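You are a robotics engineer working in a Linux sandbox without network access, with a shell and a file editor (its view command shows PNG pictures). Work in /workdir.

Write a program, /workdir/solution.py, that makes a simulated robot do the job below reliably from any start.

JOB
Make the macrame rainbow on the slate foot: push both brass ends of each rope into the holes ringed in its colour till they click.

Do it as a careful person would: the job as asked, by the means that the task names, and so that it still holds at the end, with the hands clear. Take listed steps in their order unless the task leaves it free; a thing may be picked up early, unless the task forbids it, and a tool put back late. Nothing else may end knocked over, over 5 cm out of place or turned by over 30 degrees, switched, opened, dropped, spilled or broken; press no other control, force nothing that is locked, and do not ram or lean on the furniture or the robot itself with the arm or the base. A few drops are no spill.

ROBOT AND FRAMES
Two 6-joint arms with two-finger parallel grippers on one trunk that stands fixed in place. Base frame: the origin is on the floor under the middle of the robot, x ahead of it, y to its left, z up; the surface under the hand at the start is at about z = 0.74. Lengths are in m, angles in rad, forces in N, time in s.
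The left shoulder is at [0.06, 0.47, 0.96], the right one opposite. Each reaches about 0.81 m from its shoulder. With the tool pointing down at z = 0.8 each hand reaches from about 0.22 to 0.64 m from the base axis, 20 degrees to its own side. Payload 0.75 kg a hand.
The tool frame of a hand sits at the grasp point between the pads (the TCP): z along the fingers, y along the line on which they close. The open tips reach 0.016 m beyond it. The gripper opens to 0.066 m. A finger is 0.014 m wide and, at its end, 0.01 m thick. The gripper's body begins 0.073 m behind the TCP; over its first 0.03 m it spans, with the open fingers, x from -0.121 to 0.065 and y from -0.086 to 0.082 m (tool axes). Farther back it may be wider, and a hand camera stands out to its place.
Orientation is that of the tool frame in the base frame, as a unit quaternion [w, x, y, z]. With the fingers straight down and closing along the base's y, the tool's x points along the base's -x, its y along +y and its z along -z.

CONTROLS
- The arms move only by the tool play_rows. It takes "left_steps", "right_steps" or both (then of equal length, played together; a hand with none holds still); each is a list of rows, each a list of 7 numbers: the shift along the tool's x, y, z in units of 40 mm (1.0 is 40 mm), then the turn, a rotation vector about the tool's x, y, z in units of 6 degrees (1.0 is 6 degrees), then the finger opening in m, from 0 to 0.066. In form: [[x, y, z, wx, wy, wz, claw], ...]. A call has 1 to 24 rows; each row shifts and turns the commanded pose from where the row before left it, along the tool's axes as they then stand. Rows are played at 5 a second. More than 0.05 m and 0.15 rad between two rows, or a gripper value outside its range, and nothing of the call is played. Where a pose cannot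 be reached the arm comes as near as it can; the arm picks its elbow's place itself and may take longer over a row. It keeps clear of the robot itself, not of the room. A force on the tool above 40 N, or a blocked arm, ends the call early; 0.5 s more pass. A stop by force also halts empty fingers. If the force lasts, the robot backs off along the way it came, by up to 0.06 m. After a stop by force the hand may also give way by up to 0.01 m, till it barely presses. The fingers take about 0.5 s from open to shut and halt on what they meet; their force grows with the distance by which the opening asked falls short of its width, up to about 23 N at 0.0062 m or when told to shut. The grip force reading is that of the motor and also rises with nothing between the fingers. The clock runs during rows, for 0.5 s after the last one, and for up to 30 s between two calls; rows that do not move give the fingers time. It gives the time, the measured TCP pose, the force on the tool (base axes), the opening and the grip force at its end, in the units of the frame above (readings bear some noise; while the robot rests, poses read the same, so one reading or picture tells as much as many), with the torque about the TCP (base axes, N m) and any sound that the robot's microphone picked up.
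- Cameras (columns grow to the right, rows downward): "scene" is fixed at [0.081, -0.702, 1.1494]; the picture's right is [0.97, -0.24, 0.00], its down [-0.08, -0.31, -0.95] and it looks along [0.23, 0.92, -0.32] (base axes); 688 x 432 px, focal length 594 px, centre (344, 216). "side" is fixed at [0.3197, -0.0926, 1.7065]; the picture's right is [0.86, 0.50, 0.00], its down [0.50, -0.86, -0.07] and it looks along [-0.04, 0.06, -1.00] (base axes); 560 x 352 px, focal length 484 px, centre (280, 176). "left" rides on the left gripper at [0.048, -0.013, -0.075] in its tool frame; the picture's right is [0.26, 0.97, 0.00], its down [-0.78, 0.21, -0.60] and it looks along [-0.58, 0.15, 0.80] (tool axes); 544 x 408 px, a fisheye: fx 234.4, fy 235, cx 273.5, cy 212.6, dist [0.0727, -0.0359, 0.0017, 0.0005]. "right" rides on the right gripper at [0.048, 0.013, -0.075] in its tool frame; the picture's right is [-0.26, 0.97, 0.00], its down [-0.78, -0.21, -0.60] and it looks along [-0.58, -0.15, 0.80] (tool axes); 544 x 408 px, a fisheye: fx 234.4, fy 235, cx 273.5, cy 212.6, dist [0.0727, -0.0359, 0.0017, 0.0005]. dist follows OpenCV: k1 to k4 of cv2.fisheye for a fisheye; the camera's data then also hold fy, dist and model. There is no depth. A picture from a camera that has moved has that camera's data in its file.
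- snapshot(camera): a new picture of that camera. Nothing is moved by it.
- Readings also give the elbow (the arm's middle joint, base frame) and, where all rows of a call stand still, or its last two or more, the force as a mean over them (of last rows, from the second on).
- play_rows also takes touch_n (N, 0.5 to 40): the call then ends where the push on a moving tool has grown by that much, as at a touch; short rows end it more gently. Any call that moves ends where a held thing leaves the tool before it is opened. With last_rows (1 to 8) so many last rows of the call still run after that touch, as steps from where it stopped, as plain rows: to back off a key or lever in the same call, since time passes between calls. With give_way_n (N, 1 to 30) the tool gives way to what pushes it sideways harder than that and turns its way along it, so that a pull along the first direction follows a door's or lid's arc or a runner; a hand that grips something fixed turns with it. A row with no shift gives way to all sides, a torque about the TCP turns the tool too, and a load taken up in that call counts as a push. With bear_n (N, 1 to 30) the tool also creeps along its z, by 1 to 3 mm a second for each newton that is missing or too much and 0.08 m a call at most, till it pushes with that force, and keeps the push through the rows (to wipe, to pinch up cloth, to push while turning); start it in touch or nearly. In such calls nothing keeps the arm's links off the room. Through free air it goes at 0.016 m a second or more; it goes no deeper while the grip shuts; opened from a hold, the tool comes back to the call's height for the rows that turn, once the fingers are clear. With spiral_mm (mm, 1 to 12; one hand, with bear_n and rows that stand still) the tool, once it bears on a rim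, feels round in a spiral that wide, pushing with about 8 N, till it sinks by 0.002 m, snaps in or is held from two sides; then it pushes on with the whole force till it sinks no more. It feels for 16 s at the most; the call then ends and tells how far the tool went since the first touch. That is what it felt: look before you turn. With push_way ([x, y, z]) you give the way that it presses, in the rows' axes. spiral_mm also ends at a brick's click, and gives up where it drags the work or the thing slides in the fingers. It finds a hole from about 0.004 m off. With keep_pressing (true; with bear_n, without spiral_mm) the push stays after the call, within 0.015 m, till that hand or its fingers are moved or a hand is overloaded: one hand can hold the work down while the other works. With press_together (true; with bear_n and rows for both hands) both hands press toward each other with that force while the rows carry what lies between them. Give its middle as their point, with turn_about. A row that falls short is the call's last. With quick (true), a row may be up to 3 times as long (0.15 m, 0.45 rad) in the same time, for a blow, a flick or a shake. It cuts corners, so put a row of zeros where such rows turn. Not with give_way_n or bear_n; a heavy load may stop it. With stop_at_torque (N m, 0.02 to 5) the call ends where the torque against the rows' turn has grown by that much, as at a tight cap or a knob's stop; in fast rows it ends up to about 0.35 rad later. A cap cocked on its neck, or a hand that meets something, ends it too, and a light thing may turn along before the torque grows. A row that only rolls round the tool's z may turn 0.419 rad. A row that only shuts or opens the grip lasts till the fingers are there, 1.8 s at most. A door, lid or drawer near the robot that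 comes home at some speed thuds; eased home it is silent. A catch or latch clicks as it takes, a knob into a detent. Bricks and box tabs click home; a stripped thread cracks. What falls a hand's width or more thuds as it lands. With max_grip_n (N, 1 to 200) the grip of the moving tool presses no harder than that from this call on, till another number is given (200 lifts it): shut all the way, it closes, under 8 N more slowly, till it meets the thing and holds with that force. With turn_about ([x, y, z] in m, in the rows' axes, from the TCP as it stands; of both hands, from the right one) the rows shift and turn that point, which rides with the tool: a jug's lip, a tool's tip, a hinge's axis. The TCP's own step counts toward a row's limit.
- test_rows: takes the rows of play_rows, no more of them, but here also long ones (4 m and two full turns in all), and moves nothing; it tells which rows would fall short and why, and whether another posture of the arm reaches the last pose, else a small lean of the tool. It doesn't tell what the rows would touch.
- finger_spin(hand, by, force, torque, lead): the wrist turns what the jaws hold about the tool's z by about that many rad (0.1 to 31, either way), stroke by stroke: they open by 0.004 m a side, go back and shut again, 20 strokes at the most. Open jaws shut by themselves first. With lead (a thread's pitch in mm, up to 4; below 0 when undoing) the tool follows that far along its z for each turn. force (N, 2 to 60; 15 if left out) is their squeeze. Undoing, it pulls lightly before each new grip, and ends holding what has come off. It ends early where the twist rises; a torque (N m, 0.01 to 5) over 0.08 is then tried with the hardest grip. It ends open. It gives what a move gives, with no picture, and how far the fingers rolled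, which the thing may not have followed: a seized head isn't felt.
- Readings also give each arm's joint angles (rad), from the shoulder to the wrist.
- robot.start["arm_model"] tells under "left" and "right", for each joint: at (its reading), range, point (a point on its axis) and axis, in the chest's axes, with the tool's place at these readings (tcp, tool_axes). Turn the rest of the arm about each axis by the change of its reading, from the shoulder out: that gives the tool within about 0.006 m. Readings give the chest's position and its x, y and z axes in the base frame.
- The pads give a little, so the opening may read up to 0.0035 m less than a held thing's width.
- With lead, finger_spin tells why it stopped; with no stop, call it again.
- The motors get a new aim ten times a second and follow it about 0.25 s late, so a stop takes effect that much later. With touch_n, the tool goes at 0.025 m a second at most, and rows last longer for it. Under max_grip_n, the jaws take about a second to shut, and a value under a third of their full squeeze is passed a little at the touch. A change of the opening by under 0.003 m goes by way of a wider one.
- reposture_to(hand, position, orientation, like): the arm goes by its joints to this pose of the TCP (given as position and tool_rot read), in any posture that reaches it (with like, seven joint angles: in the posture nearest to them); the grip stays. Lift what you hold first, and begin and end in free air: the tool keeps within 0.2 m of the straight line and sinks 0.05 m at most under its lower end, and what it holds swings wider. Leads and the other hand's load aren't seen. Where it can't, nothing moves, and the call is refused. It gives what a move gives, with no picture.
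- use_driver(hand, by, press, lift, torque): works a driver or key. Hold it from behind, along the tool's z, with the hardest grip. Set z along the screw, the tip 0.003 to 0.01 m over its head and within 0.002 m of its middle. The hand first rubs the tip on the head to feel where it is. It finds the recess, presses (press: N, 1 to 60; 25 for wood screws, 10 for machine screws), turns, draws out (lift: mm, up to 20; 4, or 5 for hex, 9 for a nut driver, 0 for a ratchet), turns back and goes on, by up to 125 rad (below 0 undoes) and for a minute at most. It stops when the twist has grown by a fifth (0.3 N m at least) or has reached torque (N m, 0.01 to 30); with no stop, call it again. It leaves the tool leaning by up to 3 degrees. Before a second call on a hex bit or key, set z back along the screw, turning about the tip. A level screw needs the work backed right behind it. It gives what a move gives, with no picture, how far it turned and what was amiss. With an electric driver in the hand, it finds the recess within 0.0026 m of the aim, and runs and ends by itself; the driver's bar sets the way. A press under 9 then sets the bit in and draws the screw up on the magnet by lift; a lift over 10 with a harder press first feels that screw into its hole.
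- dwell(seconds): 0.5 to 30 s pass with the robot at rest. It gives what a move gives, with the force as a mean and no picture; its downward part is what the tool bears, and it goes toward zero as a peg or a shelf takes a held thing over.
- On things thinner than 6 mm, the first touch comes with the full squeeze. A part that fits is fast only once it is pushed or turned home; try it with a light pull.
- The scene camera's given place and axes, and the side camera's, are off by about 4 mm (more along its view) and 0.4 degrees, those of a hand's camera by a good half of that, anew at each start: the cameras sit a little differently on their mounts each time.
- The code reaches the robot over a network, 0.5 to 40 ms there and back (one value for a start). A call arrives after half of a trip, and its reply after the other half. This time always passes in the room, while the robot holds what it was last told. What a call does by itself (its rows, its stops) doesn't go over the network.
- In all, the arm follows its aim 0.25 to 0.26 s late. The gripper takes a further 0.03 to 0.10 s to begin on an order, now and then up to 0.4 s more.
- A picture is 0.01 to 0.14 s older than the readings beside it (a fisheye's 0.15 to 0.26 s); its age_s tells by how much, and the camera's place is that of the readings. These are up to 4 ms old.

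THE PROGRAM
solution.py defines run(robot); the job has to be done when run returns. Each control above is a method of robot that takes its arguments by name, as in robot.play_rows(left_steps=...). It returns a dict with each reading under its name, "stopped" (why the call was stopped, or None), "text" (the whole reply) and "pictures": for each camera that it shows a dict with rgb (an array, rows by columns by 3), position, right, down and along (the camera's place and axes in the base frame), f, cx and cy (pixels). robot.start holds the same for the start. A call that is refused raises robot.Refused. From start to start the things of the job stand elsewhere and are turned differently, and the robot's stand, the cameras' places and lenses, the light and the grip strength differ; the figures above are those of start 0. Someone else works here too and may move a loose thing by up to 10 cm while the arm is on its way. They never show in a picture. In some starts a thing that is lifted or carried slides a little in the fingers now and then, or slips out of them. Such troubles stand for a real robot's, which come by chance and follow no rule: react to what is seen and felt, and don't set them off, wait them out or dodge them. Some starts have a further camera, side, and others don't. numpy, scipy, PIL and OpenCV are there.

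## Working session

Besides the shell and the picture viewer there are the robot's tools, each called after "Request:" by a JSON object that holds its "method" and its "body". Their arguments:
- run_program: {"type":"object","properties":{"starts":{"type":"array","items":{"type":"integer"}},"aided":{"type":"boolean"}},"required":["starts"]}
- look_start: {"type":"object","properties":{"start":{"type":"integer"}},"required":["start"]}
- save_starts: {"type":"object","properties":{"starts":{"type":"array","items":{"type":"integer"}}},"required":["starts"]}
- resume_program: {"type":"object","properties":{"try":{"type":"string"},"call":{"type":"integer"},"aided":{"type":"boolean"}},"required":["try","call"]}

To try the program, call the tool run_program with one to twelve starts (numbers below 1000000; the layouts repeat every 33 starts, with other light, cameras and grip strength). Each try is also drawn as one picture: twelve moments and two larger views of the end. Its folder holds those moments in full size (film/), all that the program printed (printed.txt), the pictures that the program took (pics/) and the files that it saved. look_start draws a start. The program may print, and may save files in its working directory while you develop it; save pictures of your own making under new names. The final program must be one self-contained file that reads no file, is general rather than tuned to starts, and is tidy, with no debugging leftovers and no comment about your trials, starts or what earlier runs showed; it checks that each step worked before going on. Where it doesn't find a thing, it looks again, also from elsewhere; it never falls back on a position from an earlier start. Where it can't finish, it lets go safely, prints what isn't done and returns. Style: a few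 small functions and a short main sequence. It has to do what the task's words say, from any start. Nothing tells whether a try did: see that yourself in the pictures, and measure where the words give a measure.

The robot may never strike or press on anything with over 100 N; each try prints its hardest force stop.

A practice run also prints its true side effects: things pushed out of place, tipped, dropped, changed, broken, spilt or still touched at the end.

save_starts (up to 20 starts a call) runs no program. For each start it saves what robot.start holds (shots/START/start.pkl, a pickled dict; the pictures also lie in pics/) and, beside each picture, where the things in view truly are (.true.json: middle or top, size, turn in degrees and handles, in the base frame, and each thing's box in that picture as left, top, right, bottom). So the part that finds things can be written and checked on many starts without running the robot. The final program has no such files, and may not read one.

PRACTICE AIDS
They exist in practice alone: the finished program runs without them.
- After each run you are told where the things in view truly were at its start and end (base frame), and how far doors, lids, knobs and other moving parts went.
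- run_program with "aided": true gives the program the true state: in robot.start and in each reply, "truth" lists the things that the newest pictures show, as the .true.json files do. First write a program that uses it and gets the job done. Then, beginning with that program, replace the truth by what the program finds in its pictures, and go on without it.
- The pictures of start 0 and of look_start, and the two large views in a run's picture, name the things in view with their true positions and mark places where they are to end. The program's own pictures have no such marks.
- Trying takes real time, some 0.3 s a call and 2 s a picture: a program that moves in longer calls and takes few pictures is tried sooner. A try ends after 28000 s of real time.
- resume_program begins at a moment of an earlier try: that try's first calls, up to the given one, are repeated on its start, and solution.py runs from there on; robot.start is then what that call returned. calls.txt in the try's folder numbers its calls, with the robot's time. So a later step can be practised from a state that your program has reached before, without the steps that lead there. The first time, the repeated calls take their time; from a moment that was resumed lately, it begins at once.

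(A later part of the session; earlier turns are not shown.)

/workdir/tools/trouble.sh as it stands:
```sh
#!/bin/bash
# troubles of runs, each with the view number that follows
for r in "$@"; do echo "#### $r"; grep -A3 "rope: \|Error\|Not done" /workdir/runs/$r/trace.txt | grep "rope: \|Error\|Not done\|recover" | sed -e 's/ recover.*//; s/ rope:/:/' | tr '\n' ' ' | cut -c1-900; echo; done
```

Request:
{"method": "run_program", "body": {"starts": [9,0,10,5,7,21,12,14,19,2,4,13], "aided": true}}

```text
start 9: the program ran to its end; ended at 668 s after 464 calls; force stops 0; side effects: none; picture: runs/030_start9/film.png
truly, at the start (base frame, m): blue rope middle [0.382, -0.044, 0.747]; blue rope brass end middle [0.394, 0.019, 0.748], turned 158.0 degrees; blue rope brass end middle [0.428, -0.001, 0.748], turned 150.0 degrees; yellow rope middle [0.324, -0.044, 0.751]; yellow rope brass end middle [0.311, 0.037, 0.748], turned -160.0 degrees; yellow rope brass end middle [0.35, 0.038, 0.748], turned -166.0 degrees; red rope middle [0.244, -0.105, 0.747]; red rope brass end middle [0.221, -0.002, 0.748], turned 3.0 degrees; red rope brass end middle [0.261, 0.0, 0.748], turned -179.0 degrees; slate rainbow foot middle [0.525, -0.122, 0.756], turned -91.0 degrees; rainbow picture card middle [0.529, 0.144, 0.803], turned -85.0 degrees
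truly, at the end (base frame, m): blue rope middle [0.524, -0.122, 0.838]; blue rope brass end middle [0.522, -0.158, 0.778], turned -2.0 degrees; blue rope brass end middle [0.524, -0.087, 0.778], turned -2.0 degrees; yellow rope middle [0.52, -0.126, 0.857]; yellow rope brass end middle [0.522, -0.186, 0.778], turned 0.0 degrees; yellow rope brass end middle [0.525, -0.059, 0.778], turned 4.0 degrees; red rope middle [0.533, -0.122, 0.877]; red rope brass end middle [0.521, -0.214, 0.778], turned 31.0 degrees; red rope brass end middle [0.525, -0.031, 0.778], turned 1.0 degrees; slate rainbow foot middle [0.523, -0.122, 0.756], turned -91.0 degrees; rainbow picture card middle [0.529, 0.144, 0.803], turned -85.0 degrees; maroon cord middle [0.616, 0.048, 0.741]; white cord middle [0.616, -0.238, 0.741]
SEATED {'red': {1, -1}, 'yellow': {1, -1}, 'blue': {1, -1}}

start 0: the program ran to its end; ended at 683 s after 469 calls; force stops 0; side effects: none; picture: runs/030_start0/film.png
truly, at the start (base frame, m): blue rope middle [0.357, -0.038, 0.747]; blue rope brass end middle [0.352, 0.025, 0.748], turned -15.0 degrees; blue rope brass end middle [0.391, 0.016, 0.748], turned 168.0 degrees; yellow rope middle [0.242, -0.026, 0.757]; yellow rope brass end middle [0.26, 0.057, 0.748], turned -114.0 degrees; yellow rope brass end middle [0.305, 0.031, 0.748], turned 157.0 degrees; red rope middle [0.247, -0.117, 0.753]; red rope brass end middle [0.198, -0.015, 0.748], turned -154.0 degrees; red rope brass end middle [0.264, -0.019, 0.748], turned 178.0 degrees; rainbow picture card middle [0.504, 0.179, 0.803], turned -79.0 degrees; slate rainbow foot middle [0.508, -0.08, 0.756], turned -107.0 degrees; maroon cord middle [0.616, 0.048, 0.741];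 white cord middle [0.616, -0.238, 0.741]
truly, at the end (base frame, m): blue rope middle [0.507, -0.081, 0.838]; blue rope brass end middle [0.496, -0.114, 0.778], turned -18.0 degrees; blue rope brass end middle [0.518, -0.046, 0.778], turned 10.0 degrees; yellow rope middle [0.5, -0.081, 0.853]; yellow rope brass end middle [0.488, -0.141, 0.778], turned -9.0 degrees; yellow rope brass end middle [0.526, -0.019, 0.778], turned 14.0 degrees; red rope middle [0.504, -0.077, 0.875]; red rope brass end middle [0.48, -0.168, 0.779], turned 12.0 degrees; red rope brass end middle [0.534, 0.007, 0.779], turned 0.0 degrees; slate rainbow foot middle [0.507, -0.08, 0.756], turned -107.0 degrees; rainbow picture card middle [0.504, 0.179, 0.803], turned -79.0 degrees; maroon cord middle [0.616, 0.048, 0.741]; white cord middle [0.616, -0.238, 0.741]
SEATED {'red': {1, -1}, 'yellow': {1, -1}, 'blue': {1, -1}}

start 10: the program ran to its end; ended at 822 s after 551 calls; force stops 0; side effects: none; picture: runs/030_start10/film.png
truly, at the start (base frame, m): blue rope middle [0.343, 0.016, 0.747]; blue rope brass end middle [0.346, 0.081, 0.748], turned -31.0 degrees; blue rope brass end middle [0.382, 0.063, 0.748], turned 155.0 degrees; yellow rope middle [0.289, -0.056, 0.753]; yellow rope brass end middle [0.265, 0.021, 0.748], turned -3.0 degrees; yellow rope brass end middle [0.305, 0.021, 0.748], turned -174.0 degrees; red rope middle [0.221, -0.101, 0.747]; red rope brass end middle [0.19, 0.0, 0.748], turned 9.0 degrees; red rope brass end middle [0.229, 0.005, 0.748], turned -174.0 degrees; rainbow picture card middle [0.518, 0.2, 0.803], turned -86.0 degrees; slate rainbow foot middle [0.462, -0.052, 0.756], turned -90.0 degrees; maroon cord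 middle [0.616, 0.098, 0.741]; white cord middle [0.616, -0.188, 0.741]
truly, at the end (base frame, m): blue rope middle [0.352, 0.028, 0.747]; blue rope brass end middle [0.353, 0.095, 0.748], turned 154.0 degrees; blue rope brass end middle [0.395, 0.074, 0.748], turned 151.0 degrees; yellow rope middle [0.468, -0.098, 0.863]; yellow rope brass end middle [0.461, -0.116, 0.778], turned -32.0 degrees; yellow rope brass end middle [0.467, -0.1, 0.792], turned -30.0 degrees; red rope middle [0.474, -0.053, 0.876]; red rope brass end middle [0.461, -0.144, 0.778], turned 35.0 degrees; red rope brass end middle [0.461, 0.04, 0.778], turned 1.0 degrees; slate rainbow foot middle [0.461, -0.052, 0.756], turned -90.0 degrees; white cord middle [0.616, -0.188, 0.741]; maroon cord middle [0.616, 0.098, 0.741]; rainbow picture card middle [0.518, 0.2, 0.803], turned -86.0 degrees
SEATED {'red': {1, -1}, 'yellow': {-1}, 'blue': set()}

start 5: the program ran to its end; ended at 636 s after 450 calls; force stops 0; side effects: none; picture: runs/030_start5/film.png
truly, at the start (base frame, m): blue rope middle [0.395, -0.128, 0.747]; blue rope brass end middle [0.351, -0.082, 0.748], turned 24.0 degrees; blue rope brass end middle [0.388, -0.065, 0.748], turned -154.0 degrees; yellow rope middle [0.29, -0.044, 0.747]; yellow rope brass end middle [0.277, 0.042, 0.748], turned -17.0 degrees; yellow rope brass end middle [0.316, 0.034, 0.748], turned 170.0 degrees; red rope middle [0.219, -0.093, 0.747]; red rope brass end middle [0.199, 0.009, 0.748], turned 8.0 degrees; red rope brass end middle [0.238, 0.014, 0.748], turned -173.0 degrees; rainbow picture card middle [0.466, 0.168, 0.803], turned -96.0 degrees; slate rainbow foot middle [0.488, -0.136, 0.756], turned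 -96.0 degrees; maroon cord middle [0.616, 0.048, 0.741]; white cord middle [0.616, -0.238, 0.741]
truly, at the end (base frame, m): blue rope middle [0.488, -0.136, 0.838]; blue rope brass end middle [0.484, -0.171, 0.778], turned -9.0 degrees; blue rope brass end middle [0.492, -0.1, 0.778], turned 24.0 degrees; yellow rope middle [0.489, -0.132, 0.858]; yellow rope brass end middle [0.48, -0.199, 0.778], turned -7.0 degrees; yellow rope brass end middle [0.495, -0.073, 0.778], turned -6.0 degrees; red rope middle [0.5, -0.141, 0.876]; red rope brass end middle [0.477, -0.227, 0.778], turned 26.0 degrees; red rope brass end middle [0.499, -0.045, 0.778], turned -5.0 degrees; slate rainbow foot middle [0.488, -0.136, 0.756], turned -97.0 degrees; rainbow picture card middle [0.466, 0.168, 0.803], turned -96.0 degrees; white cord middle [0.616, -0.238, 0.741]; maroon cord middle [0.616, 0.048, 0.741]
SEATED {'red': {1, -1}, 'yellow': {1, -1}, 'blue': {1, -1}}

start 7: the program ran to its end; ended at 541 s after 405 calls; force stops 0; side effects: none; picture: runs/030_start7/film.png
truly, at the start (base frame, m): blue rope middle [0.413, -0.144, 0.747]; blue rope brass end middle [0.391, -0.085, 0.748], turned 179.0 degrees; blue rope brass end middle [0.431, -0.083, 0.748], turned -178.0 degrees; yellow rope middle [0.354, -0.096, 0.748]; yellow rope brass end middle [0.337, -0.013, 0.748], turned 180.0 degrees; yellow rope brass end middle [0.377, -0.012, 0.748], turned -179.0 degrees; red rope middle [0.293, -0.159, 0.747]; red rope brass end middle [0.256, -0.063, 0.748], turned 20.0 degrees; red rope brass end middle [0.294, -0.05, 0.748], turned -159.0 degrees; rainbow picture card middle [0.456, 0.158, 0.803], turned -92.0 degrees; slate rainbow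 foot middle [0.515, -0.139, 0.756], turned -100.0 degrees; white cord middle [0.666, -0.288, 0.741]
truly, at the end (base frame, m): blue rope middle [0.515, -0.14, 0.838]; blue rope brass end middle [0.507, -0.174, 0.778], turned -10.0 degrees; blue rope brass end middle [0.52, -0.105, 0.778], turned -7.0 degrees; yellow rope middle [0.513, -0.141, 0.858]; yellow rope brass end middle [0.502, -0.202, 0.778], turned -5.0 degrees; yellow rope brass end middle [0.525, -0.077, 0.778], turned -7.0 degrees; red rope middle [0.516, -0.147, 0.877]; red rope brass end middle [0.497, -0.229, 0.778], turned -9.0 degrees; red rope brass end middle [0.53, -0.049, 0.778], turned -9.0 degrees; slate rainbow foot middle [0.514, -0.139, 0.756], turned -100.0 degrees; rainbow picture card middle [0.456, 0.158, 0.803], turned -92.0 degrees; maroon cord middle [0.666, -0.002, 0.741]; white cord middle [0.666, -0.288, 0.741]
SEATED {'red': {1, -1}, 'yellow': {1, -1}, 'blue': {1, -1}}

start 21: the program ran to its end; ended at 191 s after 143 calls; force stops 0; side effects: none; picture: runs/030_start21/film.png
truly, at the start (base frame, m): blue rope middle [0.332, -0.016, 0.747]; blue rope brass end middle [0.328, 0.048, 0.748], turned -149.0 degrees; blue rope brass end middle [0.361, 0.034, 0.748], turned 159.0 degrees; yellow rope middle [0.261, -0.141, 0.747]; yellow rope brass end middle [0.268, -0.062, 0.748], turned -24.0 degrees; yellow rope brass end middle [0.289, -0.062, 0.748], turned 175.0 degrees; red rope middle [0.214, -0.022, 0.747]; red rope brass end middle [0.202, 0.083, 0.748], turned -2.0 degrees; red rope brass end middle [0.241, 0.081, 0.748], turned 175.0 degrees; rainbow picture card middle [0.447, 0.208, 0.803], turned -97.0 degrees; slate rainbow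 foot middle [0.473, -0.062, 0.756], turned -76.0 degrees; maroon cord middle [0.616, 0.048, 0.741]; white cord middle [0.616, -0.238, 0.741]
truly, at the end (base frame, m): blue rope middle [0.325, -0.015, 0.747]; blue rope brass end middle [0.326, 0.05, 0.748], turned 161.0 degrees; blue rope brass end middle [0.362, 0.032, 0.748], turned 151.0 degrees; yellow rope middle [0.262, -0.141, 0.747]; yellow rope brass end middle [0.271, -0.063, 0.748], turned -26.0 degrees; yellow rope brass end middle [0.289, -0.062, 0.748], turned 175.0 degrees; red rope middle [0.471, -0.027, 0.841]; red rope brass end middle [0.391, -0.042, 0.753], turned 70.0 degrees; red rope brass end middle [0.431, 0.015, 0.781], turned 47.0 degrees; rainbow picture card middle [0.447, 0.208, 0.803], turned -97.0 degrees; slate rainbow foot middle [0.463, -0.071, 0.756], turned -69.0 degrees
SEATED {'red': set(), 'yellow': set(), 'blue': set()}

start 12: the program ran to its end; ended at 641 s after 453 calls; force stops 0; side effects: none; picture: runs/030_start12/film.png
truly, at the start (base frame, m): blue rope middle [0.368, -0.184, 0.747]; blue rope brass end middle [0.337, -0.129, 0.748], turned 10.0 degrees; blue rope brass end middle [0.376, -0.121, 0.748], turned -167.0 degrees; yellow rope middle [0.339, -0.016, 0.747]; yellow rope brass end middle [0.294, 0.055, 0.748], turned 4.0 degrees; yellow rope brass end middle [0.331, 0.068, 0.748], turned -158.0 degrees; red rope middle [0.271, -0.068, 0.747]; red rope brass end middle [0.213, 0.019, 0.748], turned 25.0 degrees; red rope brass end middle [0.249, 0.035, 0.748], turned -157.0 degrees; rainbow picture card middle [0.445, 0.134, 0.803], turned -100.0 degrees; slate rainbow foot middle [0.467, -0.13, 0.756], turned -98.0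 degrees; maroon cord middle [0.616, 0.048, 0.741]; white cord middle [0.616, -0.238, 0.741]
truly, at the end (base frame, m): blue rope middle [0.368, -0.185, 0.747]; blue rope brass end middle [0.337, -0.13, 0.748], turned -3.0 degrees; blue rope brass end middle [0.376, -0.121, 0.748], turned -168.0 degrees; yellow rope middle [0.466, -0.13, 0.857]; yellow rope brass end middle [0.455, -0.193, 0.778], turned -10.0 degrees; yellow rope brass end middle [0.476, -0.067, 0.778], turned 1.0 degrees; red rope middle [0.471, -0.13, 0.877]; red rope brass end middle [0.451, -0.221, 0.778], turned 25.0 degrees; red rope brass end middle [0.48, -0.04, 0.779], turned 19.0 degrees; slate rainbow foot middle [0.465, -0.13, 0.756], turned -99.0 degrees; rainbow picture card middle [0.445, 0.134, 0.803], turned -100.0 degrees; maroon cord middle [0.616, 0.048, 0.741]; white cord middle [0.616, -0.238, 0.741]
SEATED {'red': {1, -1}, 'yellow': {1, -1}, 'blue': set()}

start 14: the program ran to its end; ended at 553 s after 403 calls; force stops 0; side effects: none; picture: runs/030_start14/film.png
truly, at the start (base frame, m): blue rope middle [0.414, -0.094, 0.747]; blue rope brass end middle [0.367, -0.051, 0.748], turned 28.0 degrees; blue rope brass end middle [0.402, -0.032, 0.748], turned -150.0 degrees; yellow rope middle [0.269, -0.061, 0.747]; yellow rope brass end middle [0.276, 0.023, 0.748], turned -29.0 degrees; yellow rope brass end middle [0.314, 0.01, 0.748], turned 163.0 degrees; red rope middle [0.251, -0.22, 0.747]; red rope brass end middle [0.19, -0.135, 0.748], turned 27.0 degrees; red rope brass end middle [0.226, -0.118, 0.748], turned -156.0 degrees; slate rainbow foot middle [0.49, -0.135, 0.756], turned -88.0 degrees; rainbow picture card middle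 [0.406, 0.171, 0.803], turned -102.0 degrees; white cord middle [0.616, -0.238, 0.741]
truly, at the end (base frame, m): blue rope middle [0.413, -0.096, 0.747]; blue rope brass end middle [0.363, -0.056, 0.748], turned 31.0 degrees; blue rope brass end middle [0.402, -0.032, 0.748], turned -151.0 degrees; yellow rope middle [0.49, -0.135, 0.858]; yellow rope brass end middle [0.49, -0.199, 0.778], turned 1.0 degrees; yellow rope brass end middle [0.486, -0.072, 0.778], turned 2.0 degrees; red rope middle [0.498, -0.135, 0.876]; red rope brass end middle [0.491, -0.228, 0.778], turned 33.0 degrees; red rope brass end middle [0.485, -0.044, 0.778], turned 3.0 degrees; slate rainbow foot middle [0.488, -0.136, 0.756], turned -88.0 degrees; rainbow picture card middle [0.406, 0.171, 0.803], turned -102.0 degrees
SEATED {'red': {1, -1}, 'yellow': {1, -1}, 'blue': set()}

start 19: the program ran to its end; ended at 855 s after 591 calls; force stops 0; side effects: none; picture: runs/030_start19/film.png
truly, at the start (base frame, m): blue rope middle [0.34, -0.25, 0.747]; blue rope brass end middle [0.358, -0.189, 0.748], turned -36.0 degrees; blue rope brass end middle [0.391, -0.211, 0.748], turned 146.0 degrees; yellow rope middle [0.299, -0.061, 0.747]; yellow rope brass end middle [0.28, 0.023, 0.748], turned -2.0 degrees; yellow rope brass end middle [0.319, 0.021, 0.748], turned 180.0 degrees; red rope middle [0.219, -0.146, 0.747]; red rope brass end middle [0.219, -0.04, 0.748], turned -9.0 degrees; red rope brass end middle [0.258, -0.048, 0.748], turned 169.0 degrees; rainbow picture card middle [0.454, 0.145, 0.803], turned -120.0 degrees; slate rainbow foot middle [0.487, -0.148, 0.756], turned -96.0 degrees; maroon cord middle [0.616, -0.002, 0.741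]; white cord middle [0.616, -0.288, 0.741]
truly, at the end (base frame, m): blue rope middle [0.484, -0.149, 0.838]; blue rope brass end middle [0.479, -0.184, 0.778], turned -6.0 degrees; blue rope brass end middle [0.488, -0.113, 0.778], turned 34.0 degrees; yellow rope middle [0.485, -0.146, 0.858]; yellow rope brass end middle [0.476, -0.211, 0.778], turned -4.0 degrees; yellow rope brass end middle [0.492, -0.085, 0.778], turned -3.0 degrees; red rope middle [0.489, -0.149, 0.877]; red rope brass end middle [0.472, -0.239, 0.778], turned -1.0 degrees; red rope brass end middle [0.496, -0.058, 0.778], turned -10.0 degrees; slate rainbow foot middle [0.484, -0.149, 0.756], turned -97.0 degrees; rainbow picture card middle [0.454, 0.145, 0.803], turned -120.0 degrees; maroon cord middle [0.616, -0.002, 0.741]; white cord middle [0.616, -0.288, 0.741]
SEATED {'red': {1, -1}, 'yellow': {1, -1}, 'blue': {1, -1}}

start 2: the program ran to its end; ended at 575 s after 418 calls; force stops 0; side effects: none; picture: runs/030_start2/film.png
truly, at the start (base frame, m): blue rope middle [0.397, -0.155, 0.747]; blue rope brass end middle [0.382, -0.094, 0.748], turned -115.0 degrees; blue rope brass end middle [0.421, -0.096, 0.748], turned 177.0 degrees; yellow rope middle [0.346, -0.049, 0.747]; yellow rope brass end middle [0.338, 0.036, 0.748], turned -24.0 degrees; yellow rope brass end middle [0.377, 0.03, 0.748], turned 175.0 degrees; red rope middle [0.267, -0.077, 0.747]; red rope brass end middle [0.262, 0.028, 0.748], turned -3.0 degrees; red rope brass end middle [0.301, 0.025, 0.748], turned 174.0 degrees; rainbow picture card middle [0.425, 0.189, 0.803], turned -95.0 degrees; slate rainbow foot middle [0.512, -0.08, 0.756], turned -96.0 degrees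; maroon cord middle [0.616, 0.048, 0.741]
truly, at the end (base frame, m): blue rope middle [0.511, -0.08, 0.838]; blue rope brass end middle [0.505, -0.116, 0.778], turned -7.0 degrees; blue rope brass end middle [0.514, -0.045, 0.778], turned 2.0 degrees; yellow rope middle [0.511, -0.08, 0.858]; yellow rope brass end middle [0.502, -0.143, 0.779], turned -5.0 degrees; yellow rope brass end middle [0.518, -0.017, 0.778], turned -6.0 degrees; red rope middle [0.519, -0.083, 0.877]; red rope brass end middle [0.498, -0.171, 0.778], turned 25.0 degrees; red rope brass end middle [0.521, 0.01, 0.778], turned 9.0 degrees; slate rainbow foot middle [0.51, -0.08, 0.756], turned -97.0 degrees; rainbow picture card middle [0.425, 0.189, 0.803], turned -95.0 degrees; maroon cord middle [0.616, 0.048, 0.741]; white cord middle [0.616, -0.238, 0.741]
SEATED {'red': {1, -1}, 'yellow': {1, -1}, 'blue': {1, -1}}

start 4: the program ran to its end; ended at 718 s after 483 calls; force stops 0; side effects: none; picture: runs/030_start4/film.png
truly, at the start (base frame, m): blue rope middle [0.315, -0.069, 0.768]; blue rope brass end middle [0.375, -0.047, 0.749], turned 154.0 degrees; blue rope brass end middle [0.37, -0.103, 0.749], turned 171.0 degrees; yellow rope middle [0.319, -0.085, 0.747]; yellow rope brass end middle [0.296, -0.003, 0.748], turned 1.0 degrees; yellow rope brass end middle [0.338, 0.0, 0.748], turned 86.0 degrees; red rope middle [0.215, -0.076, 0.747]; red rope brass end middle [0.2, 0.029, 0.748], turned -1.0 degrees; red rope brass end middle [0.24, 0.027, 0.748], turned 177.0 degrees; slate rainbow foot middle [0.488, -0.061, 0.756], turned -88.0 degrees; rainbow picture card middle [0.513, 0.193, 0.803], turned -81.0 degrees; white cord middle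 [0.616, -0.238, 0.741]
truly, at the end (base frame, m): blue rope middle [0.421, -0.012, 0.769]; blue rope brass end middle [0.355, -0.008, 0.749], turned -173.0 degrees; blue rope brass end middle [0.391, -0.072, 0.749], turned -168.0 degrees; yellow rope middle [0.463, -0.027, 0.847]; yellow rope brass end middle [0.431, -0.014, 0.759], turned -13.0 degrees; yellow rope brass end middle [0.489, 0.004, 0.778], turned -1.0 degrees; red rope middle [0.499, -0.06, 0.876]; red rope brass end middle [0.489, -0.152, 0.778], turned 29.0 degrees; red rope brass end middle [0.489, 0.031, 0.779], turned -1.0 degrees; slate rainbow foot middle [0.489, -0.06, 0.756], turned -90.0 degrees; rainbow picture card middle [0.513, 0.193, 0.803], turned -81.0 degrees; maroon cord middle [0.616, 0.048, 0.741]; white cord middle [0.616, -0.238, 0.741]
SEATED {'red': {1, -1}, 'yellow': {1}, 'blue': set()}

start 13: the program ran to its end; ended at 607 s after 425 calls; force stops 0; side effects: none; picture: runs/030_start13/film.png
truly, at the start (base frame, m): blue rope middle [0.382, -0.002, 0.747]; blue rope brass end middle [0.338, 0.044, 0.748], turned 24.0 degrees; blue rope brass end middle [0.374, 0.062, 0.748], turned -154.0 degrees; yellow rope middle [0.291, -0.096, 0.747]; yellow rope brass end middle [0.284, -0.012, 0.748], turned -18.0 degrees; yellow rope brass end middle [0.323, -0.017, 0.748], turned 175.0 degrees; red rope middle [0.198, -0.035, 0.747]; red rope brass end middle [0.217, 0.069, 0.748], turned -19.0 degrees; red rope brass end middle [0.254, 0.054, 0.748], turned 158.0 degrees; rainbow picture card middle [0.464, 0.206, 0.803], turned -94.0 degrees; slate rainbow foot middle [0.46, -0.058, 0.756], turned -84.0 degrees; maroon cord middle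 [0.616, 0.048, 0.741]; white cord middle [0.616, -0.238, 0.741]
truly, at the end (base frame, m): blue rope middle [0.46, -0.058, 0.838]; blue rope brass end middle [0.462, -0.094, 0.778], turned 5.0 degrees; blue rope brass end middle [0.455, -0.023, 0.778], turned 2.0 degrees; yellow rope middle [0.46, -0.058, 0.858]; yellow rope brass end middle [0.464, -0.122, 0.778], turned 8.0 degrees; yellow rope brass end middle [0.452, 0.005, 0.779], turned 10.0 degrees; red rope middle [0.466, -0.058, 0.877]; red rope brass end middle [0.467, -0.15, 0.778], turned 20.0 degrees; red rope brass end middle [0.45, 0.033, 0.779], turned 8.0 degrees; slate rainbow foot middle [0.458, -0.059, 0.756], turned -85.0 degrees; rainbow picture card middle [0.464, 0.206, 0.803], turned -94.0 degrees; maroon cord middle [0.616, 0.048, 0.741]; white cord middle [0.616, -0.238, 0.741]
SEATED {'red': {1, -1}, 'yellow': {1, -1}, 'blue': {1, -1}}
```

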